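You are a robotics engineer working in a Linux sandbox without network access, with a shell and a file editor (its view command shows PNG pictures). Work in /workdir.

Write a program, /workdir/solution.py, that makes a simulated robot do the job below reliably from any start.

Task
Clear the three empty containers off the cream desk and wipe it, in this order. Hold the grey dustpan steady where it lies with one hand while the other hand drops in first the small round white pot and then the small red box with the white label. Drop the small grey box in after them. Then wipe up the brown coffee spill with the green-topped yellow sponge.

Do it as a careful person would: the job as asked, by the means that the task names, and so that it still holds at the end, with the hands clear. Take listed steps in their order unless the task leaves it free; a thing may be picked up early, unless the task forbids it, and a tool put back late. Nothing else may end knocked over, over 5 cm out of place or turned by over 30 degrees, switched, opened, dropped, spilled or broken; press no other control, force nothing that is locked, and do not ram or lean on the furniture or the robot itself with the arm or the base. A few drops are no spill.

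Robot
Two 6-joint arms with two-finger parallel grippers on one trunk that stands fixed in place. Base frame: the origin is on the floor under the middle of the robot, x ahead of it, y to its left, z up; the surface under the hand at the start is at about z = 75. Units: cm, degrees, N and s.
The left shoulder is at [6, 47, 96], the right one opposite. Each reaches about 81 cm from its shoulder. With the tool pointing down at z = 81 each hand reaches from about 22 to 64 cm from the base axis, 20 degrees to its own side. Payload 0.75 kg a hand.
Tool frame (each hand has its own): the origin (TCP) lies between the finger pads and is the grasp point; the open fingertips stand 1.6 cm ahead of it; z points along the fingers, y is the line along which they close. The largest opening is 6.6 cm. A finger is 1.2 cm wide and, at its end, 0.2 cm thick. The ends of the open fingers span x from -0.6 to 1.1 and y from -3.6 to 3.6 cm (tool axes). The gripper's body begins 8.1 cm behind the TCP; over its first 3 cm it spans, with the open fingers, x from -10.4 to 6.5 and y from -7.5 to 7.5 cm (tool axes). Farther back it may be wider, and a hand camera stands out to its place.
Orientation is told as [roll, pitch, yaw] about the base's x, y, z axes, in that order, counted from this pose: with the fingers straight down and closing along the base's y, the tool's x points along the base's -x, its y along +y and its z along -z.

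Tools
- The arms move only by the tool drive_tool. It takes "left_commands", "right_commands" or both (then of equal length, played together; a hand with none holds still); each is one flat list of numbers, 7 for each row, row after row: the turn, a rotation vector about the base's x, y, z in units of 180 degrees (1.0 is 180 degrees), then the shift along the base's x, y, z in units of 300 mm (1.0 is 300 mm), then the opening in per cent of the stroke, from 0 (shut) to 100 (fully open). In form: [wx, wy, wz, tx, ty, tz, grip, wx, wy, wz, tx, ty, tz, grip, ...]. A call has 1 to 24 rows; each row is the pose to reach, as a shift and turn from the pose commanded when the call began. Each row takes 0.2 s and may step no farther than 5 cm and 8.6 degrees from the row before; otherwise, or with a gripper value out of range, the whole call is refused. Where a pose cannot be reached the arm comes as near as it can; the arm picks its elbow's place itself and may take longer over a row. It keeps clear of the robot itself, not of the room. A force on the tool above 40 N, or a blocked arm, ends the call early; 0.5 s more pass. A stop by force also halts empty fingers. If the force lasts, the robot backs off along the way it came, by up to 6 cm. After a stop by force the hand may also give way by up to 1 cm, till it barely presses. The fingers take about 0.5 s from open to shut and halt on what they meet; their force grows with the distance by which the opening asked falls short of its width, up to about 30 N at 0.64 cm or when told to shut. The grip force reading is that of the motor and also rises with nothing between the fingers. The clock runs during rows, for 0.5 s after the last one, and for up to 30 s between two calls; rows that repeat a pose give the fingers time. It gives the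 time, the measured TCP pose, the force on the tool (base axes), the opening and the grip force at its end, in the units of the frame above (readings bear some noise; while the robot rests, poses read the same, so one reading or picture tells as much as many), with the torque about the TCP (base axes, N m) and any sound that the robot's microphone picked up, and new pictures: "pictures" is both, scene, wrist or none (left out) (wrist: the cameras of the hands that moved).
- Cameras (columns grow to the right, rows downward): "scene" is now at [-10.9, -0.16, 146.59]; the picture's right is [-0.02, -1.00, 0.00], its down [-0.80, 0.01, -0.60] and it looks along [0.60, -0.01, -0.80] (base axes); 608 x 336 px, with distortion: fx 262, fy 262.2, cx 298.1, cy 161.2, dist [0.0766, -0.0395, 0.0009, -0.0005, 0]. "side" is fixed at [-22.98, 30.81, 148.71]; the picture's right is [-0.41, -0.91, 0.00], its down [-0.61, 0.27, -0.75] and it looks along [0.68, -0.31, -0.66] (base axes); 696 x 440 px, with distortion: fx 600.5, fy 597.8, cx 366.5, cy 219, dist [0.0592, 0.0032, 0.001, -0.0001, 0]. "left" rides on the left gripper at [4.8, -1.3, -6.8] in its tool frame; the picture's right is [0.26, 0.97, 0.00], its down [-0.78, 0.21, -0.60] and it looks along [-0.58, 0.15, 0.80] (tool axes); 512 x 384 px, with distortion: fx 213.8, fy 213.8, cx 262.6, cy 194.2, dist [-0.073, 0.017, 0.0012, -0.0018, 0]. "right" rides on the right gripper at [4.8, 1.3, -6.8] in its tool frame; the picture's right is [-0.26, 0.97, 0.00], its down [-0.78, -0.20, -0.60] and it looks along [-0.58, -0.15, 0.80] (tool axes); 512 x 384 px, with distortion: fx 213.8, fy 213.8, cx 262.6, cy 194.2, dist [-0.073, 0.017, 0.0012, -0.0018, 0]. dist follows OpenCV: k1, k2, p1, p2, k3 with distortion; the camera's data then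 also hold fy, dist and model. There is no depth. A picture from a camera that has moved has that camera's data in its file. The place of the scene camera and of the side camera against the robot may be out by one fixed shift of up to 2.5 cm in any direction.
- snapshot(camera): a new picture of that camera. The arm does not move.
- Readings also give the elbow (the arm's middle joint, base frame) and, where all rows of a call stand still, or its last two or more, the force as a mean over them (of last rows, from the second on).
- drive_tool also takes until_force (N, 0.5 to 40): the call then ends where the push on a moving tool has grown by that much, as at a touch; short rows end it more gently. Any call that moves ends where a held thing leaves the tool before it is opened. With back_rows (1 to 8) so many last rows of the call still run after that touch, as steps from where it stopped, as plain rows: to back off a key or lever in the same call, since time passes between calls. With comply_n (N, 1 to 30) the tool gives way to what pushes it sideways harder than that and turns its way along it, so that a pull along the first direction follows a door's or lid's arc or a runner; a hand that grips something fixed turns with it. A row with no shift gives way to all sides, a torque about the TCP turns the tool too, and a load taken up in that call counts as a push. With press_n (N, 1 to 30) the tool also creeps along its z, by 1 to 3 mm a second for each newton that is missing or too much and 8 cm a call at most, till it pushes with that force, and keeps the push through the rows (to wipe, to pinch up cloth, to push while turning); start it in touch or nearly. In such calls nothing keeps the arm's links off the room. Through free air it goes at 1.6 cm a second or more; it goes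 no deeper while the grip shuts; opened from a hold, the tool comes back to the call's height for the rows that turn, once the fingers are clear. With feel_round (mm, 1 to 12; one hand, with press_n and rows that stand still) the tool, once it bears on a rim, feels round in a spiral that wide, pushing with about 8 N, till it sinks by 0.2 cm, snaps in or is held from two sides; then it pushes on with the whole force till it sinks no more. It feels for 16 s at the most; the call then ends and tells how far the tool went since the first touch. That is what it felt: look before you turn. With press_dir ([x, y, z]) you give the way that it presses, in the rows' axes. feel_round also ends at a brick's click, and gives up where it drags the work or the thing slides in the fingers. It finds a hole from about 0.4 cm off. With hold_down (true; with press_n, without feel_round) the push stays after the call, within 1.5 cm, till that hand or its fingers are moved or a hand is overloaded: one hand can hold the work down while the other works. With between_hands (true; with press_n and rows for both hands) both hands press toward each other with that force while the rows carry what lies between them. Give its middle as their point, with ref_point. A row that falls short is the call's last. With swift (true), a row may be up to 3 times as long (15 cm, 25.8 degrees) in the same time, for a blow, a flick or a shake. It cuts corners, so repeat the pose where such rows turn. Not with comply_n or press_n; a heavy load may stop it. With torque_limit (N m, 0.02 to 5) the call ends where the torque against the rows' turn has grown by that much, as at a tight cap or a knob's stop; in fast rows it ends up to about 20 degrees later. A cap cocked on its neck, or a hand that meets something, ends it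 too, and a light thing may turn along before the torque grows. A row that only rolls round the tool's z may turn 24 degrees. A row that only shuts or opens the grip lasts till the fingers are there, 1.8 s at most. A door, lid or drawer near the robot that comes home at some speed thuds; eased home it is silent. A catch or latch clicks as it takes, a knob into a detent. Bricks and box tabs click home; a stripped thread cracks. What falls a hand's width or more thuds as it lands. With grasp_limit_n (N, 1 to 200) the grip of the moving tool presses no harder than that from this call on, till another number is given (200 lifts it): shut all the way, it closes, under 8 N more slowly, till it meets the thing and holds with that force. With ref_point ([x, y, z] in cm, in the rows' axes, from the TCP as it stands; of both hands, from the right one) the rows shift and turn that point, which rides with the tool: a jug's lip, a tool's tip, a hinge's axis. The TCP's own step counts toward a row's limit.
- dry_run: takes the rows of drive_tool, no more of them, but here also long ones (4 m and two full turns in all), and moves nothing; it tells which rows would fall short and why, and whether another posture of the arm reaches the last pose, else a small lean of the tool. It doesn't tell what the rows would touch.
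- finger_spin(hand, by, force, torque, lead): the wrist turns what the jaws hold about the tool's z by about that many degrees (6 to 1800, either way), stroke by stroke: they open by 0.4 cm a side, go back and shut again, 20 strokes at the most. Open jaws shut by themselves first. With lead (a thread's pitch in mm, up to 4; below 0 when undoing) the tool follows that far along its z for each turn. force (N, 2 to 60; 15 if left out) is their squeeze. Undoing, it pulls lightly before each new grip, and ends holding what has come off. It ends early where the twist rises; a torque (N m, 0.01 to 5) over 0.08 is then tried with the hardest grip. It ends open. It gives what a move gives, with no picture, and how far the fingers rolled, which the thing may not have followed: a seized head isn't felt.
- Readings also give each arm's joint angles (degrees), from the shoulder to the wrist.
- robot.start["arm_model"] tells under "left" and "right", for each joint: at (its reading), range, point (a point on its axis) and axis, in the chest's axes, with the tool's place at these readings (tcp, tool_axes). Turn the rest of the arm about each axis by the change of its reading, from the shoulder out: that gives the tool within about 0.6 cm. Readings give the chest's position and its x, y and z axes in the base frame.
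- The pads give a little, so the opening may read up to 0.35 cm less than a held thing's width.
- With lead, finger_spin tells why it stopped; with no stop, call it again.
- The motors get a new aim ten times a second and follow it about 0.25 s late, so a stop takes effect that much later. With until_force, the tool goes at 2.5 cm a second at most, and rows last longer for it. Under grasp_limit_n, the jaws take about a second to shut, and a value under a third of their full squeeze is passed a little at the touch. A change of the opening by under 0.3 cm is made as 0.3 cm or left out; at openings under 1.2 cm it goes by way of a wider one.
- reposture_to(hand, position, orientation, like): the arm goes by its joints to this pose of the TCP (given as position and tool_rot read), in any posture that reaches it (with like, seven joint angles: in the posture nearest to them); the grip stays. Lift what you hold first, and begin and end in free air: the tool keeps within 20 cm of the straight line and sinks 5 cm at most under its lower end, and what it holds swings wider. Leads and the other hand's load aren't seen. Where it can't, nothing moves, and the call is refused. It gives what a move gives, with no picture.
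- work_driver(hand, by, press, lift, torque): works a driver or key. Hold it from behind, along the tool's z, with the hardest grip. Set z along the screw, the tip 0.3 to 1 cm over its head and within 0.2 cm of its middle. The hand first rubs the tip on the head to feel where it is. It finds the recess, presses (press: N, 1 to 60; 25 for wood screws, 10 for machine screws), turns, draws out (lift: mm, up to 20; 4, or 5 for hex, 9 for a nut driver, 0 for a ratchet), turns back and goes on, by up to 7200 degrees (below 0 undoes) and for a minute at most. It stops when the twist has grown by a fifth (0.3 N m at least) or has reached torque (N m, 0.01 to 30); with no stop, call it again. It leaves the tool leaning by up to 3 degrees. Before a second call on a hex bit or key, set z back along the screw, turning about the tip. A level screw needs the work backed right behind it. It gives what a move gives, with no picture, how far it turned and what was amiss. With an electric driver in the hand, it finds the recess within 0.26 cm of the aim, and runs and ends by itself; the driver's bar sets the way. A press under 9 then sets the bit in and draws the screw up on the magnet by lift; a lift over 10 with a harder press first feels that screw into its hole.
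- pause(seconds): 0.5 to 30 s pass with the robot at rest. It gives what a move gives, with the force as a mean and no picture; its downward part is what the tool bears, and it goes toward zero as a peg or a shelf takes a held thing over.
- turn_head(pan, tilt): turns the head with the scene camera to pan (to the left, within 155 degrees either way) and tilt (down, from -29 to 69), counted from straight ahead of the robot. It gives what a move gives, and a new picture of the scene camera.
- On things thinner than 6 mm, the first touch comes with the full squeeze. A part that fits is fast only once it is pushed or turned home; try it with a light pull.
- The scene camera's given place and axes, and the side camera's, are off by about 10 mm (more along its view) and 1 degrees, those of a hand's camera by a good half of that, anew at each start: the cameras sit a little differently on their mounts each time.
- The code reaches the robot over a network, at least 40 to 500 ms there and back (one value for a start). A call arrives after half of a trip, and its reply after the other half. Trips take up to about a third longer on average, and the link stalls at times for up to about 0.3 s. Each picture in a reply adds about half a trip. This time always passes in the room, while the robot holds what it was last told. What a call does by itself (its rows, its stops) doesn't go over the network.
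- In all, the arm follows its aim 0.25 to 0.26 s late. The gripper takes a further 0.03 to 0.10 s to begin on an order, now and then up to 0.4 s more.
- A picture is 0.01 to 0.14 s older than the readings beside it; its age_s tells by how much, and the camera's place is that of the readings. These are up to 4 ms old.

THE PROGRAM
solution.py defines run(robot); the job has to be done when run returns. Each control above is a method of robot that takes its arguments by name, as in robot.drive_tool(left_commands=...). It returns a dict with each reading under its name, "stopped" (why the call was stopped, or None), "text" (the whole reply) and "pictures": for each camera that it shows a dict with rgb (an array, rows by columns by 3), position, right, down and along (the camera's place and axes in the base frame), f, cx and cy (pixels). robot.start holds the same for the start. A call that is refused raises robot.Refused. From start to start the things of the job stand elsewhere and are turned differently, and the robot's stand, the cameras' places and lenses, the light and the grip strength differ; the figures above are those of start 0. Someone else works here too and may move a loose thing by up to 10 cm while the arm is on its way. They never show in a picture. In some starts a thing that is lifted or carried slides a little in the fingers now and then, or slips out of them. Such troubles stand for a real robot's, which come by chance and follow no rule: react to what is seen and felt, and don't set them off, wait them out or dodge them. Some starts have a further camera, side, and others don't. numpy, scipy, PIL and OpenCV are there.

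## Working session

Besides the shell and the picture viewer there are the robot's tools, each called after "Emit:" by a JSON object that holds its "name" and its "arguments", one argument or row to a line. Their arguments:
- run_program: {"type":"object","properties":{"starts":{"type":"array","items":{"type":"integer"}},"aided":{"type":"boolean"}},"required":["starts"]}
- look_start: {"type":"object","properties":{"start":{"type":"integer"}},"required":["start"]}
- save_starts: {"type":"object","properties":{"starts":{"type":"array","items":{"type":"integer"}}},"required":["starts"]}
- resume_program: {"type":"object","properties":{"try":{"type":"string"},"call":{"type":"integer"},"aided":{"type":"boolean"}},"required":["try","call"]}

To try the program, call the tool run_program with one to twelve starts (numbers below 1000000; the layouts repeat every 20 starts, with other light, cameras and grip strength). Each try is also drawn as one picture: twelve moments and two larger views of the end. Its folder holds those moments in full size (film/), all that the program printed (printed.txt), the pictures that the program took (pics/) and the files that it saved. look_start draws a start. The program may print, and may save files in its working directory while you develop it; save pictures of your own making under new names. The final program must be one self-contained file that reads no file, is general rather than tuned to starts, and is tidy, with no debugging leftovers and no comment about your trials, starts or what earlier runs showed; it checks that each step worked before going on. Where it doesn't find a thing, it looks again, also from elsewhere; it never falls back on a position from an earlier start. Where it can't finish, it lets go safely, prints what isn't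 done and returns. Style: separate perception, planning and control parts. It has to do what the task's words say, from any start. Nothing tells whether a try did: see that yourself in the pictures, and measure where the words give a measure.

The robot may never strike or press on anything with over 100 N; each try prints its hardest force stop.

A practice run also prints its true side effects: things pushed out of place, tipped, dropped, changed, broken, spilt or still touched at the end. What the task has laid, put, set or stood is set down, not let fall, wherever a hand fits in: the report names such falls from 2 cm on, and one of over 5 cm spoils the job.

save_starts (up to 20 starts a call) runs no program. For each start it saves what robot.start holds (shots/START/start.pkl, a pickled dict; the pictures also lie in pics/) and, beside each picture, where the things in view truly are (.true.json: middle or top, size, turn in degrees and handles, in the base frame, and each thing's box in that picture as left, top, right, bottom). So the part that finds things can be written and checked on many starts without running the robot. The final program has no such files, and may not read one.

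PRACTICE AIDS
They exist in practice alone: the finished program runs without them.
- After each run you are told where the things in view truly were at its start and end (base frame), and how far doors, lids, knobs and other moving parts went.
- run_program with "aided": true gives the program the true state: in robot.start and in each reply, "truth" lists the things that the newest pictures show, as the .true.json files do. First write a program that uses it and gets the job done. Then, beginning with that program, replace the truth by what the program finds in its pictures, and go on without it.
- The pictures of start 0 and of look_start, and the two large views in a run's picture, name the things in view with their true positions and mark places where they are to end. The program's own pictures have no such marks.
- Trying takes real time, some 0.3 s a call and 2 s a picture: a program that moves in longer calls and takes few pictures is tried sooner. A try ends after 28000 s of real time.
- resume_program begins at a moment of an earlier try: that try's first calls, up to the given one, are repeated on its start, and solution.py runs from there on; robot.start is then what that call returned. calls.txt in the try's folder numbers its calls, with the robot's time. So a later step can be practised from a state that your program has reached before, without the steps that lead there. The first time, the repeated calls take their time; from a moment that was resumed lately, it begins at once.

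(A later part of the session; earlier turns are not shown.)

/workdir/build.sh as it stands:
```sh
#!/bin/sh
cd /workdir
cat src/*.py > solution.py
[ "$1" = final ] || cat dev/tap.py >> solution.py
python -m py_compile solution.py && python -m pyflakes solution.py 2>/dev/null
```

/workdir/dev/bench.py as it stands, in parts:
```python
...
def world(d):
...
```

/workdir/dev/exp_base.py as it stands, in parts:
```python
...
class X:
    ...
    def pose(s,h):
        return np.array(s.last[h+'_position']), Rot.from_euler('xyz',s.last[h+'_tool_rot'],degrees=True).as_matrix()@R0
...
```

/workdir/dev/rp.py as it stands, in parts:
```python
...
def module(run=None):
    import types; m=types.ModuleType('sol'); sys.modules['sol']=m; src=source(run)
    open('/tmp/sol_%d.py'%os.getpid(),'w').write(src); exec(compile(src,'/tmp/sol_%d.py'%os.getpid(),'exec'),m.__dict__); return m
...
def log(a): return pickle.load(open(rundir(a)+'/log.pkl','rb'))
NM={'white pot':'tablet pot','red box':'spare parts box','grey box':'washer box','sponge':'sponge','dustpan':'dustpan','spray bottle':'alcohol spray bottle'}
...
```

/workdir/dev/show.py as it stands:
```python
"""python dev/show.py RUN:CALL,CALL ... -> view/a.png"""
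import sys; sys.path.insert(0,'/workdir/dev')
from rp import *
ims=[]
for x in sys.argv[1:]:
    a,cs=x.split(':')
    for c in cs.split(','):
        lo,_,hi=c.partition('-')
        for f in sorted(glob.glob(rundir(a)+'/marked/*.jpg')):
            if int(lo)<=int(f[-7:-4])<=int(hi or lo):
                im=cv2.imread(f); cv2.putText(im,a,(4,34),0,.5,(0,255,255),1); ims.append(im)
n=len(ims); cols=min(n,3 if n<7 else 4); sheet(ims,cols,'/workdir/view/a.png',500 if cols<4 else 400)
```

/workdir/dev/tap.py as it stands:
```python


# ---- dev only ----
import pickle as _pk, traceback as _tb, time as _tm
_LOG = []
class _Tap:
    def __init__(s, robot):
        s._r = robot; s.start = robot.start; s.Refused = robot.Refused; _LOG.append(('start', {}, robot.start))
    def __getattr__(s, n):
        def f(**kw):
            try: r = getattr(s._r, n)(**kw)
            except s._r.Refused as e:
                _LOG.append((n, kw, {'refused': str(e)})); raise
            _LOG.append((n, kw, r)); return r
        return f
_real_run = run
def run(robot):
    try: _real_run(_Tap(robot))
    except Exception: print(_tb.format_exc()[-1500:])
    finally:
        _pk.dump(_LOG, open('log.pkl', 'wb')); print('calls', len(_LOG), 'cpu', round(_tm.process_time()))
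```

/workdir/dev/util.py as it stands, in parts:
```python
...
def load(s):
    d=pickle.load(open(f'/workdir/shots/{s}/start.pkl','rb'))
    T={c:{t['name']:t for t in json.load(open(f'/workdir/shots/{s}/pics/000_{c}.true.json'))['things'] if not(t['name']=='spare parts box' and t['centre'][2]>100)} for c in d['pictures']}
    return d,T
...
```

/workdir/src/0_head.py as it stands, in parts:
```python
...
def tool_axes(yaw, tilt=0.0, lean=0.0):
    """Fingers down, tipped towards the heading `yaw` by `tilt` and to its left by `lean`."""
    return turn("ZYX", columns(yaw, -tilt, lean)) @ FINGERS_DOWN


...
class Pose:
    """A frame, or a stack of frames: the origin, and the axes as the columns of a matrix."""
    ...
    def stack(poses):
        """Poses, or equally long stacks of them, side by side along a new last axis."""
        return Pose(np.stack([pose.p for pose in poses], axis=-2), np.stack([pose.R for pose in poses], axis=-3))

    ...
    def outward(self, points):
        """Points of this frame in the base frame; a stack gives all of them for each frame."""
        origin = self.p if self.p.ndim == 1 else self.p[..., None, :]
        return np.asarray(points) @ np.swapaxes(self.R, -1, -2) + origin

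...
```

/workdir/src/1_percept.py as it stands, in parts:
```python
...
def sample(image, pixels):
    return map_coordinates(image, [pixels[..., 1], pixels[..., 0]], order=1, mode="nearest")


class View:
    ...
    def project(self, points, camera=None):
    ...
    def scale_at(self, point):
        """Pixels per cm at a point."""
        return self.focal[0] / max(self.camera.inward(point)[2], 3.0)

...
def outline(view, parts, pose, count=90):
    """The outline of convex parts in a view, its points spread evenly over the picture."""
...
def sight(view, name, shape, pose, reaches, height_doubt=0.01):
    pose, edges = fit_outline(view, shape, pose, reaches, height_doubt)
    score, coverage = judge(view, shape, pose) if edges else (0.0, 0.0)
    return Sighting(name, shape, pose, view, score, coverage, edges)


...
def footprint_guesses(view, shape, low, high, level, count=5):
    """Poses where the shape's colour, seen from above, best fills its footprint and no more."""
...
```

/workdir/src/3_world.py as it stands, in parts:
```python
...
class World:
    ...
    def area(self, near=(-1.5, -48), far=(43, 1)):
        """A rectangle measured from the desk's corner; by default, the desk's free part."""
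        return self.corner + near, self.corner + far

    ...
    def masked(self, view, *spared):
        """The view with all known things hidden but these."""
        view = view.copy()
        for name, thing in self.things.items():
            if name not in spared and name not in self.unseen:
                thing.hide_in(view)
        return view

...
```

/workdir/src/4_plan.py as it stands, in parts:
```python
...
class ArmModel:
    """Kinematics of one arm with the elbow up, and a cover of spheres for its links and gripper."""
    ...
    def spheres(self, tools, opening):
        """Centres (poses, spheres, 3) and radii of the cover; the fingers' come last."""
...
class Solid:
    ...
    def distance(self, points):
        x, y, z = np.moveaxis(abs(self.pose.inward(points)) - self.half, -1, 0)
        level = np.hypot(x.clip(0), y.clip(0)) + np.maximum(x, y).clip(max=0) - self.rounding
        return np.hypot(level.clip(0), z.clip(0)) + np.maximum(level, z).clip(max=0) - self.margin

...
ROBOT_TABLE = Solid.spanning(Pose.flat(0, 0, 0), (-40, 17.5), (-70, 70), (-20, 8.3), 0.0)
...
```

```bash
cd /workdir && grep -n "x limit" -B12 -A3 runs/008_start5/solution.py | sed -n 1,40p | cut -c1-200; grep -c . runs/008_start5/printed.txt; head -22 runs/008_start5/printed.txt | cut -c1-120
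```

```text
97-import re
98-def run(robot):
99-    s=robot.start
100-    for h,y,cases in (('left',8,[(0,0,0,76.9),(-77,0,0,76.9),(-77,22,0,76.9),(-77,0,-10,77.2),(-77,0,-20,77.4),(-90,0,0,76.9),(-90,0,0,79),(-90,0,0,81),(-90,0,0,83),(-90,0,0,85),(-90,0,0,87),(0,30
101-        c=Pose(np.array(s[h+'_position']),turn('xyz',s[h+'_tool_rot'])@FINGERS_DOWN)
102-        for yaw,tilt,lean,z in cases:
103-          for grip in ((100,70) if yaw==-77 else (100,)):
104-            R=tool_axes(yaw,tilt,lean); w=turn_between(c.R,R)/np.pi; rows=[]
105-            xs=[36]+list(np.arange(32,12,-1.0))
106-            for x in xs: rows+=[*w,*((np.array([x,y,z])-c.p)/30),grip]
107-            r=robot.dry_run(**{h+'_commands':[float(v) for v in rows]})
108-            m=re.search(r'row (\d+): (.*?); short by ([\d.]+) cm',r['text'])
109:            print(h,yaw,tilt,lean,z,grip,'x limit',(xs[int(m[1])-1]+float(m[3]),m[2][-12:]) if m else r['text'][:80])
110-    print(r)
24
left 0 0 0 76.9 100 x limit (np.float64(20.6), "robot's body")
left -77 0 0 76.9 100 x limit (np.float64(24.1), "robot's body")
left -77 0 0 76.9 70 x limit (np.float64(24.1), "robot's body")
left -77 22 0 76.9 100 x limit (np.float64(24.5), "robot's body")
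left -77 22 0 76.9 70 x limit (np.float64(24.5), "robot's body")
left -77 0 -10 77.2 100 x limit (np.float64(23.3), "robot's body")
left -77 0 -10 77.2 70 x limit (np.float64(23.3), "robot's body")
left -77 0 -20 77.4 100 x limit (np.float64(22.2), "robot's body")
left -77 0 -20 77.4 70 x limit (np.float64(22.2), "robot's body")
left -90 0 0 76.9 100 x limit (np.float64(23.8), "robot's body")
left -90 0 0 79 100 x limit (np.float64(23.5), "robot's body")
left -90 0 0 81 100 x limit (np.float64(22.7), "robot's body")
left -90 0 0 83 100 x limit (np.float64(21.7), "robot's body")
left -90 0 0 85 100 x limit every row is in reach
left -90 0 0 87 100 x limit every row is in reach
left 0 30 0 76.9 100 x limit (np.float64(27.6), "robot's body")
left 0 30 0 80 100 x limit (np.float64(22.3), "robot's body")
left 0 30 0 84 100 x limit (np.float64(18.1), "robot's body")
right 0 0 0 80 100 x limit (np.float64(19.5), "robot's body")
right 0 15 0 80 100 x limit (np.float64(20.4), "robot's body")
right 0 30 0 80 100 x limit (np.float64(22.3), "robot's body")
right 0 45 0 80 100 x limit (np.float64(28.4), "robot's body")
```

```bash
cd /workdir && python - <<'E'
import sys; sys.path.insert(0,'dev')
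from rp import *
S=module(); L=log('15.25')
arms={s:S.ArmModel(s,L[0][2]) for s in S.SIDES}
for l in open('runs/008_start5/printed.txt'):
    w=l.split()
    if 'np.float' not in l or w[5]!='100': continue
    x=float(l.split('float64(')[1].split(')')[0]); yaw,tilt,lean,z=map(float,w[1:5])
    p=S.Pose(np.array([x,8 if w[0]=='left' else -8,z]),S.tool_axes(yaw,tilt,lean))
    c,rad=arms[w[0]].spheres(S.Pose.stack([p]),6.6); d=S.ROBOT_TABLE.distance(c[0])-rad; j=d[12:].argmin()+12
    print(w[:5],x,'gap',d[j].round(2),j,c[0,j].round(1),rad[j])
print(len(rad))
for i in (72,76,92,108,124,140):
    r=L[i][2]; print(i,r['left_position'],r['left_tool_rot'],r['left_opening'],[l for l in r['text'].split('\n') if 'out of reach' in l][0][-40:])
E
```

```text
['left', '0', '0', '0', '76.9'] 20.6 gap -0.8 31 [15.7  6.7 84.1] 1.6
['left', '-77', '0', '0', '76.9'] 24.1 gap 0.32 44 [19.7  7.  83.4] 1.9
['left', '-77', '22', '0', '76.9'] 24.5 gap -0.14 22 [17.8 12.1 85.2] 2.1
['left', '-77', '0', '-10', '77.2'] 23.3 gap 0.59 43 [19.8  7.2 82.1] 1.7
['left', '-77', '0', '-20', '77.4'] 22.2 gap 0.37 43 [19.6  7.4 82.9] 1.7
['left', '-90', '0', '0', '76.9'] 23.8 gap -0.1 44 [19.3  8.  83.4] 1.9
['left', '-90', '0', '0', '79'] 23.5 gap -0.1 43 [19.1  8.  83.2] 1.7
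['left', '-90', '0', '0', '81'] 22.7 gap -0.15 42 [18.6  8.1 83.3] 1.3
['left', '-90', '0', '0', '83'] 21.7 gap -0.28 41 [18.   8.2 83.8] 0.95
['left', '0', '30', '0', '76.9'] 27.6 gap -0.72 32 [19.   6.7 83.2] 2.2
['left', '0', '30', '0', '80'] 22.3 gap -1.11 31 [14.5  6.7 83.8] 1.6
['left', '0', '30', '0', '84'] 18.1 gap -0.08 34 [18.  11.6 83.6] 0.7
['right', '0', '0', '0', '80'] 19.5 gap 0.49 37 [19.5 -3.6 84.2] 1.7
['right', '0', '15', '0', '80'] 20.4 gap 0.26 37 [19.3 -3.6 84.1] 1.7
['right', '0', '30', '0', '80'] 22.3 gap -1.11 31 [14.5 -6.7 83.8] 1.6
['right', '0', '45', '0', '80'] 28.4 gap -1.1 32 [18.4 -6.7 83.9] 2.2
['right', '90', '0', '0', '76.9'] 23.8 gap -0.1 38 [19.3 -8.  83.4] 1.9
45
72 [23.6, 6.99, 79.65] [-6.2, -11.6, -75.3] 6.6 s body; short by 0.9 cm and 0.0 degrees)
76 [23.57, 7.01, 79.54] [-6.3, -11.6, -75.3] 6.6 s body; short by 2.4 cm and 0.0 degrees)
92 [23.8, 8.54, 79.99] [-1.4, -9.0, -76.1] 6.6 s body; short by 3.2 cm and 0.0 degrees)
108 [23.16, 8.99, 80.68] [-9.7, -25.0, -72.7] 6.6 s body; short by 3.4 cm and 0.0 degrees)
124 [23.26, 8.64, 80.71] [-8.4, -23.2, -73.3] 6.6 s body; short by 3.6 cm and 1.0 degrees)Traceback (most recent call last):
  File "<stdin>", line 14, in <module>
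IndexError: list index out of range
```

```bash
cd /workdir && for s in 27 28 31 33; do echo == $s; grep -v -E "^    " runs/015_start$s/trace.txt | grep -E "^\[|Setback|Not" | grep -v BA | tail -14 | cut -c1-130; done; grep -E "^ *1[1-4][0-9] [lr]" runs/015_start27/trace.txt | tail -8 | cut -c1-120; python dev/show.py 15.28:122-136 15.31:92-100 15.33:86-91
```

```text
== 27
[75] close left red box ('red b e+0.4,-0.2,+0.2,-0', 'vs exp', array([-0.  , -0.17,  0.16]), -0.4)
[80] close left red box ('red b e+0.4,-0.1,+0.2,-0', 'vs exp', array([-0.09,  0.13,  0.02]), 0.1)
[96] place left red b e+0.6,+0.1,+0.3,+0 s0.83 c0.87  IN PAN
[104] close right grey box ('grey  e+0.6,+0.1,-0.2,+1', 'vs exp', array([-0.07,  0.06, -0.17]), 0.8)
[109] close right grey box ('grey  e+0.5,+0.1,-0.1,+1', 'vs exp', array([-0.06, -0.02,  0.09]), 0.1)
[126] place right grey  e+0.5,+0.1,+0.3,+2 s0.90 c1.00  IN PAN
[127] place scene spong e+0.4,+0.1,-0.0,-1 s1.00 c1.00  
Setback: the left hand has no clear way.
Setback: the left hand has no clear way.
Setback: the left hand has no clear way.
Setback: the left hand has no clear way.
Setback: the left hand has no clear way.
Setback: the left hand has no clear way.
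Not done: wiping up the spill (too many setbacks).
== 28
[5] place scene white e-0.9,-0.3,-0.0,+0 s0.85 c1.00  
[27] close right white pot ('white e-0.3,+0.3,-0.2,+0', 'vs exp', array([-0.25,  0.07, -0.2 ]), 0.0)
[32] close right white pot ('white e-0.2,+0.6,-0.3,+0', 'vs exp', array([ 0.04,  0.23, -0.1 ]), 0.0)
[61] place right white e-0.1,+0.3,+0.3,+0 s0.96 c1.00  IN PAN
[68] close right red box ('red b e+0.0,+0.4,-0.2,+1', 'vs exp', array([ 0.02,  0.26, -0.18]), 0.4)
[74] close right red box ('red b e-0.1,+0.4,-0.2,+1', 'vs exp', array([-0.06, -0.02,  0.02]), 0.5)
[103] place right red b e+0.1,+0.3,+0.3,+2 s0.92 c1.00  IN PAN
[110] close right grey box ('grey  e-0.0,+1.2,+0.5,-0', 'vs exp', array([-0.22,  0.85,  0.51]), -0.4)
[115] close right grey box ('grey  e-0.2,+1.1,+0.6,+0', 'vs exp', array([-0.14, -0.11,  0.11]), 0.3)
[134] place right grey  e+26.9,+25.7,+0.2,+0 s0.49 c1.00 (4.0, 2.0, 5.0) 
Setback: the grey box has missed the dustpan.
[135] place scene grey  e+32.4,+15.3,-0.0,-85 s0.66 c1.00 (5.0, 2.0, 4.0) 
[135] place scene spong e-0.1,+0.4,-0.0,+1 s1.00 c1.00  
Not done: dropping in the grey box, wiping up the spill (no hand can bring the grey box to the dustpan).
== 31
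Setback: the grey box is not where it was.
[97] place scene grey  e+0.5,+0.5,-0.0,-3 s0.89 c0.94  
[99] close left grey box None
Setback: the grey box is not where it was.
[100] place scene grey  e+0.5,+0.5,-0.0,-4 s0.89 c0.94  
[102] close left grey box None
Setback: the grey box is not where it was.
[104] place scene grey  e+0.5,+0.5,-0.0,-1 s0.89 c0.84  
[106] close left grey box None
Setback: the grey box is not where it was.
[107] place scene grey  e+0.5,+0.5,-0.0,-4 s0.90 c0.94  
[109] close left grey box None
Setback: the grey box is not where it was.
Not done: dropping in the grey box, wiping up the spill (too many setbacks).
== 33
[5] place scene dustp e-0.1,-0.5,-0.0,+2 s0.57 c1.00  
[5] place scene spray e+1.3,-2.5,-0.0,+0 s0.54 c1.00  
[5] place scene red b e+0.4,-2.1,-0.0,-2 s0.69 c1.00  
[5] place scene spong e-0.5,-2.6,-0.0,+2 s0.81 c1.00  
[5] place scene grey  e+7.7,-5.8,-0.0,+66 s0.50 c1.00  
[5] place scene white e-1.2,-2.1,-0.0,+0 s0.76 c1.00  
[40] close left white pot ('white e+1.0,+0.2,+0.0,+0', 'vs exp', array([0.5 , 0.02, 0.  ]), 0.0)
[45] close left white pot ('white e+0.9,+0.3,+0.1,+0', 'vs exp', array([-0.09,  0.11,  0.12]), 0.0)
[61] place left white e+1.1,-0.8,+0.3,+0 s0.61 c1.00  IN PAN
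[64] close left red box ('red b e+0.9,-0.4,+0.1,+1', 'vs exp', array([ 0.3 , -0.35,  0.09]), 0.8)
[69] close left red box ('red b e+0.9,-0.3,+0.1,+2', 'vs exp', array([0.02, 0.07, 0.03]), 0.3)
[85] place left red b e+3.2,-0.9,+0.3,-89 s0.47 c0.64  IN PAN
Not done: dropping in the grey box, wiping up the spill (no hand can bring the grey box to the dustpan).
125 r n 3 t 209  46.5 -19.2  87.5 lag -0.8 -0.4 -1.7 F -4 -2 -1 op 6.58 g0 set_opening<withdraw  
128 r n12 t 214  24.5 -35.1 113.0 lag  0.1  0.1 -0.1 F 2 -0 -9 op 6.58 g0 go<park  
129 r n 2 t 216  24.5 -35.1 113.2 lag  0.1  0.1  0.0 F 3 1 -5 op 6.58 g0 go<take  
131 r n 2 t 220  24.5 -35.1 113.2 lag  0.1  0.1  0.1 F 3 1 -2 op 6.58 g0 go<take  
133 r n 2 t 224  24.5 -35.1 113.3 lag  0.1  0.1  0.2 F 4 2 -0 op 6.58 g0 go<take  
135 r n 2 t 228  24.5 -35.1 113.3 lag  0.1  0.1  0.2 F 4 2 -1 op 6.58 g0 go<take  
137 r n 2 t 232  24.4 -35.1 113.4 lag  0.1  0.1  0.2 F 3 2 -1 op 6.58 g0 go<take  
139 r n 2 t 236  24.4 -35.1 113.4 lag  0.1  0.1  0.3 F 5 1 0 op 6.58 g0 go<take  
```

View /workdir/view/a.png

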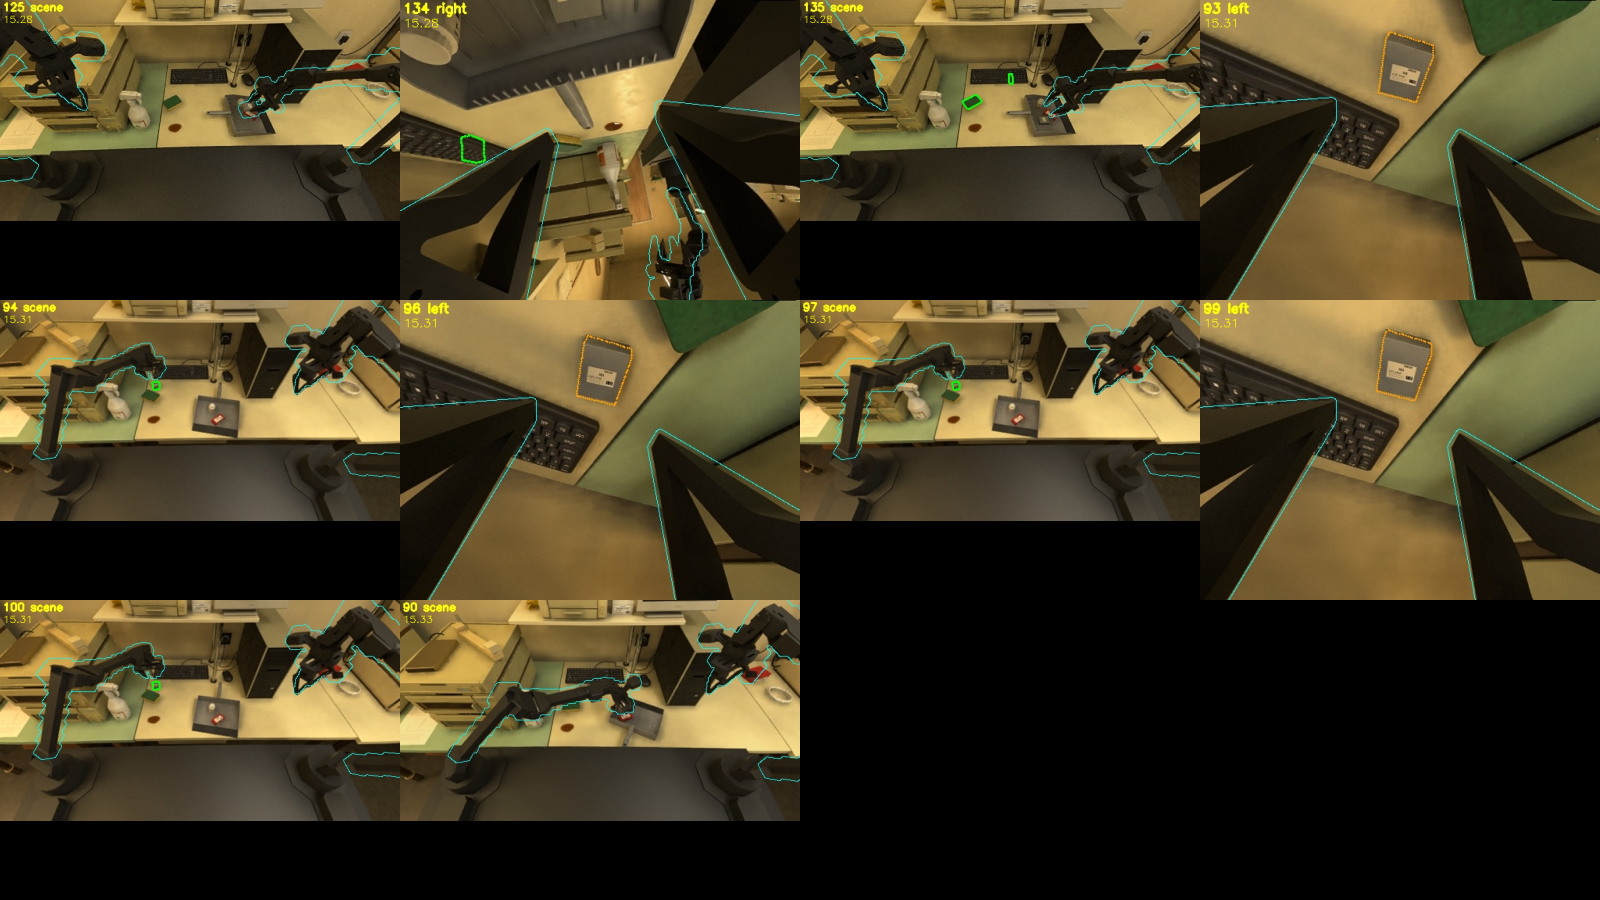

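```bash
cd /workdir && export OMP_NUM_THREADS=1 OPENBLAS_NUM_THREADS=1; python dev/bench.py close search grey white red sponge 15
```

```text
close   grey box   {'ok': 54, 'none': 9, 'WRONG': 3} err 0.44 1.09
close   red box    {'ok': 90, 'none': 0, 'WRONG': 0} err 0.45 0.94
close   sponge     {'ok': 51, 'none': 3, 'WRONG': 0} err 0.35 0.82
close   white pot  {'ok': 77, 'none': 3, 'WRONG': 4} err 0.47 0.99
s_hand  grey box   {'ok': 70, 'none': 8, 'WRONG': 1} err 0.51 1.61
s_hand  red box    {'ok': 49, 'none': 0, 'WRONG': 1} err 0.41 0.94
s_hand  sponge     {'ok': 39, 'none': 1, 'WRONG': 0} err 0.40 0.82
s_hand  white pot  {'ok': 58, 'none': 1, 'WRONG': 0} err 0.45 1.71
s_scene grey box   {'ok': 46, 'none': 8, 'WRONG': 4} err 0.49 0.84
s_scene red box    {'ok': 71, 'none': 0, 'WRONG': 2} err 0.44 1.11
s_scene sponge     {'ok': 96, 'none': 0, 'WRONG': 0} err 0.40 0.83
s_scene white pot  {'ok': 38, 'none': 0, 'WRONG': 0} err 0.30 0.72
48 bad 50 s
```

View /workdir/view/bad.png

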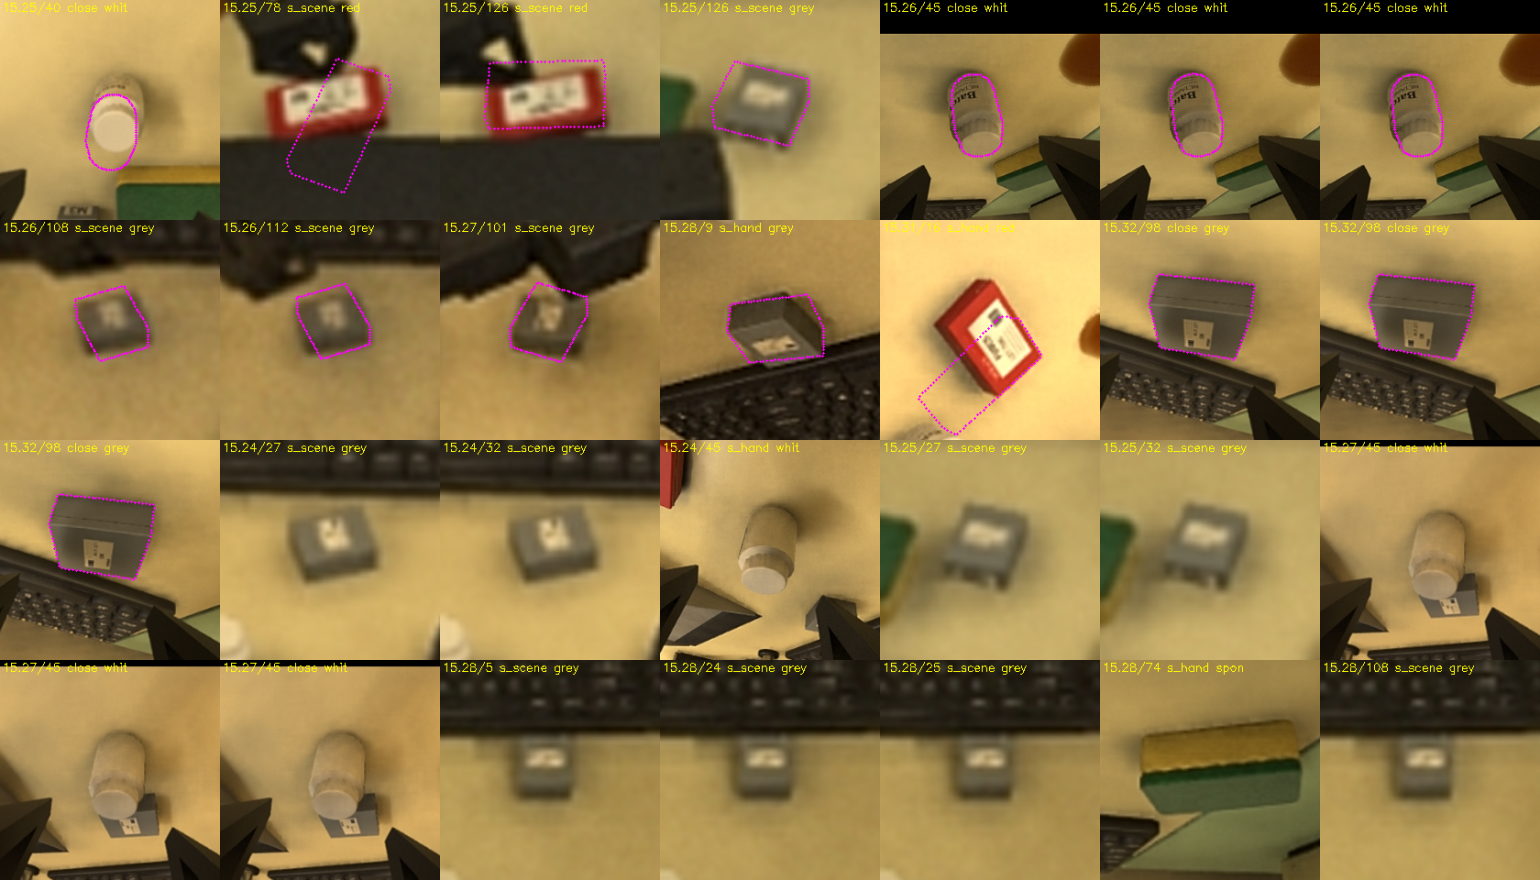

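```bash
cd /workdir && cat > dev/t_why.py <<'E'
import sys; sys.path.insert(0,'/workdir/dev')
from bench import *
def get(x):
    a,c=x.split('/'); return [d for d in pickle.load(open(f'/workdir/data/{a}.pkl','rb')) if d['call']==int(c)][0]
if __name__=='__main__':
  for x in sys.argv[1:]:
    x,n=x.split(':'); n=[k for k in NM if k.startswith(n)][0]; d=get(x); v,w=world(d); th=w.things[n]; m=w.masked(v,n)
    s=S.sight(m,n,th.shape,th.pose,(0.9,0.6,0.4,0.2),0.01 if v.source=='scene' else .4); line=S.outline(m,th.shape.parts,s.pose)
    inner=v.project(s.pose.outward(line.middles+0.7*(line.points-line.middles))); out=line.pixels+line.normals*(max(.25*v.scale_at(s.pose.p),2)+2)*1.5
    f=lambda p:' '.join('/'.join(f'{q:.2f}' for q in np.percentile(S.sample(i,p),[20,50,80])) for i in(v.light,v.redness,v.blueness))
    lo,hi=th.pose.p[:2]-3,th.pose.p[:2]+3; g=list(S.footprint_guesses(m,th.shape,*w.area(),75))
    print(x,n,f's{s.score:.2f} c{s.coverage:.2f}',(s.pose.p-th.pose.p).round(1),'guess',min([round(float(np.linalg.norm(q.p-th.pose.p)),1) for q in g],default=None),len(g),'\n   in',f(inner),' out',f(out))
E
export OMP_NUM_THREADS=1 OPENBLAS_NUM_THREADS=1; python dev/t_why.py 15.24/27:g 15.25/27:g 15.28/5:g 15.33/5:g 15.31/93:g 15.28/9:g 15.27/45:w 15.25/40:w 15.24/45:w 15.26/45:w 15.28/74:sp 15.31/16:r 15.25/78:r; python dev/show.py 15.33:5-22
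```

```text
15.24/27 grey box s0.63 c1.00 [ 0.5 -0.2 -0. ] guess 40.0 10 
   in -0.70/-0.46/-0.40 -0.06/-0.05/-0.04 0.12/0.18/0.20  out -1.29/0.00/0.06 -0.01/-0.01/-0.00 -0.02/-0.01/0.08
15.25/27 grey box s0.63 c0.97 [ 0.4  0.2 -0. ] guess 33.5 10 
   in -0.64/-0.48/-0.40 -0.06/-0.05/-0.04 0.12/0.15/0.18  out -0.09/-0.03/0.00 -0.01/-0.01/-0.00 -0.03/-0.02/-0.01
15.28/5 grey box s0.64 c1.00 [0.2 0.3 0. ] guess 41.6 10 
   in -0.74/-0.46/-0.38 -0.07/-0.05/-0.04 0.05/0.13/0.16  out -1.07/-0.14/-0.05 -0.02/-0.01/-0.00 -0.06/-0.04/0.16
15.33/5 grey box s0.58 c0.77 [0.6 0.2 0. ] guess 38.7 10 
   in -0.66/-0.49/-0.44 -0.05/-0.04/-0.04 0.11/0.12/0.14  out -0.71/-0.05/-0.03 -0.01/-0.00/0.00 -0.05/-0.04/-0.00
15.31/93 grey box s0.13 c1.00 [ 0.4  0.4 -0.1] guess 5.7 6 
   in -0.33/-0.29/-0.20 0.01/0.03/0.04 0.18/0.24/0.27  out -0.02/0.10/0.17 0.08/0.10/0.12 -0.08/-0.02/0.02
15.28/9 grey box s0.58 c1.00 [0.1 0.4 0. ] guess 1.7 10 
   in -0.99/-0.85/-0.47 -0.06/-0.04/-0.02 0.04/0.17/0.21  out -1.56/-0.18/-0.11 -0.00/0.00/0.01 -0.03/-0.02/0.17
15.27/45 white pot s0.42 c0.60 [0.5 0.3 0.2] guess 0.9 5 
   in -0.19/-0.14/-0.07 -0.05/-0.03/0.02 0.00/0.13/0.24  out -0.37/-0.12/-0.04 -0.05/-0.03/0.00 -0.01/0.06/0.17
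15.25/40 white pot s0.70 c1.00 [0.3 0.4 0. ] guess 0.6 3 
   in -0.21/0.06/0.09 -0.04/-0.04/0.01 0.01/0.18/0.22  out -0.26/-0.12/-0.05 -0.01/-0.01/0.01 -0.04/0.01/0.04
15.24/45 white pot s0.43 c1.00 [-0.  -0.3 -0.2] guess 1.8 5 
   in -0.45/-0.24/-0.03 -0.06/0.00/0.02 -0.08/0.03/0.25  out -0.21/-0.06/0.01 -0.02/-0.02/-0.01 0.01/0.03/0.06
15.26/45 white pot s0.36 c1.00 [ 1.2  0.2 -0.3] guess 1.8 4 
   in -0.35/-0.13/-0.04 -0.01/0.01/0.03 -0.06/0.05/0.13  out -0.48/-0.22/-0.05 -0.00/0.01/0.03 -0.09/-0.03/0.07
15.28/74 sponge s0.42 c1.00 [-0.3  0.7 -0. ] guess 1.8 2 
   in -1.29/-0.63/-0.54 -0.64/-0.27/-0.25 -0.33/0.05/0.07  out -0.25/-0.21/-0.13 -0.18/0.00/0.09 -0.55/-0.02/0.03
15.31/16 red box s0.99 c1.00 [ 0.6  0.2 -0.1] guess 1.6 2 
   in -0.97/-0.71/0.02 -0.05/0.96/1.00 0.01/0.10/0.21  out -0.33/-0.06/-0.02 0.04/0.05/0.06 -0.03/0.00/0.01
15.25/78 red box s0.55 c0.82 [ 0.9  0.3 -0. ] guess 0.5 2 
   in -0.77/-0.37/-0.22 0.14/0.31/0.46 0.08/0.17/0.21  out -1.57/-1.35/-0.04 -0.06/-0.03/-0.01 0.02/0.08/0.28
```

View /workdir/view/a.png

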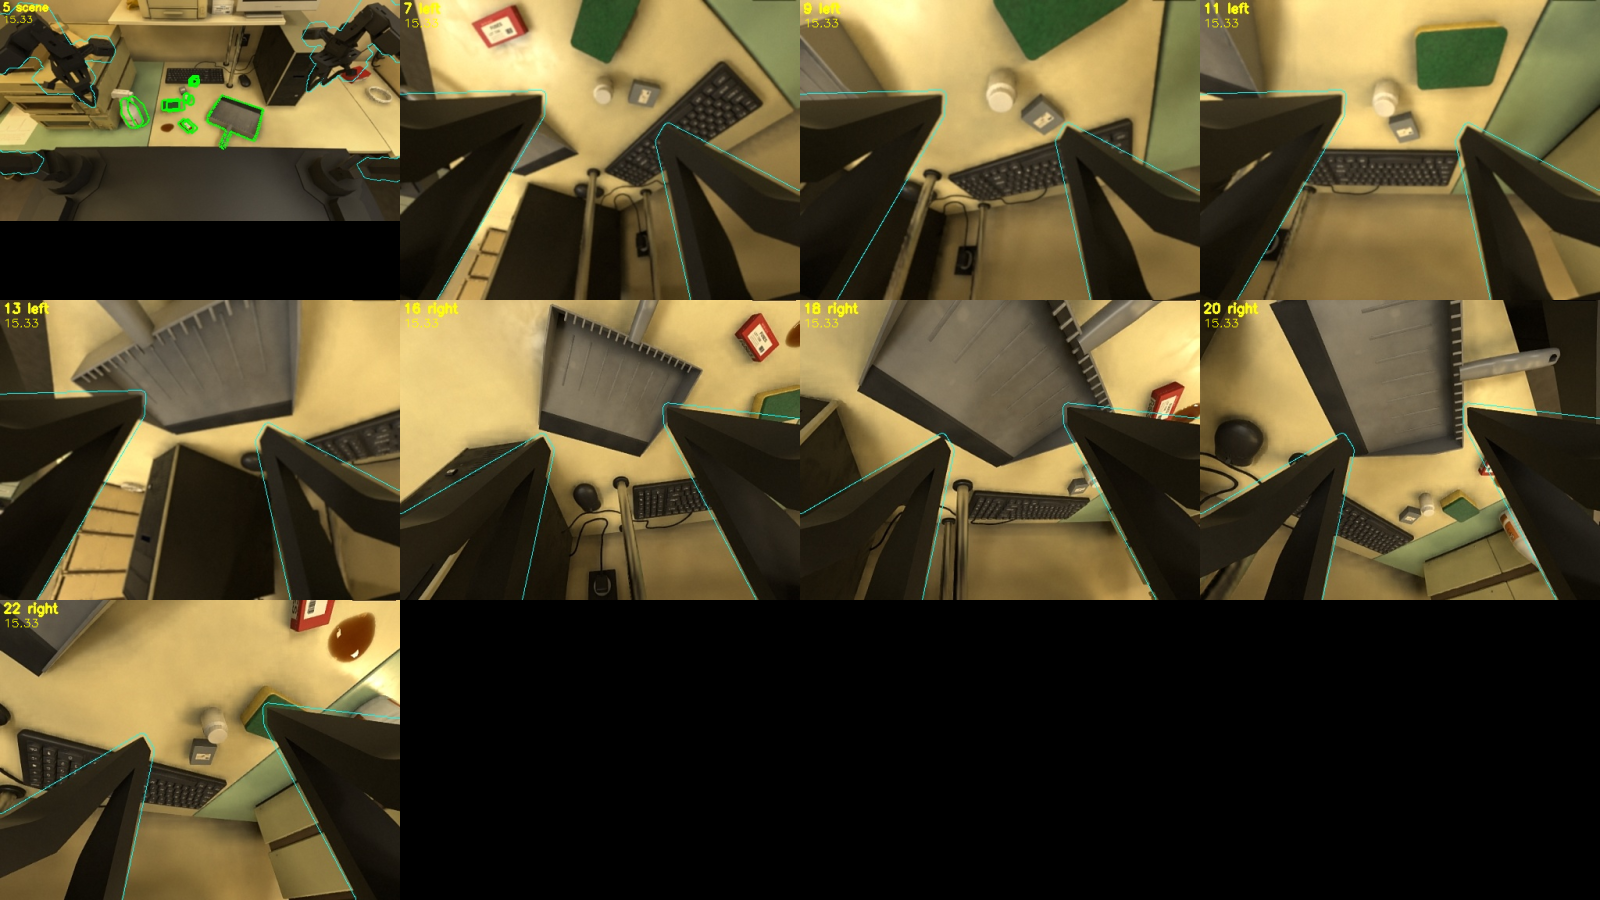

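```bash
cd /workdir && ./build.sh && wc -l src/*.py && cat src/0_head.py src/1_percept.py
```

```text
(no output)
```

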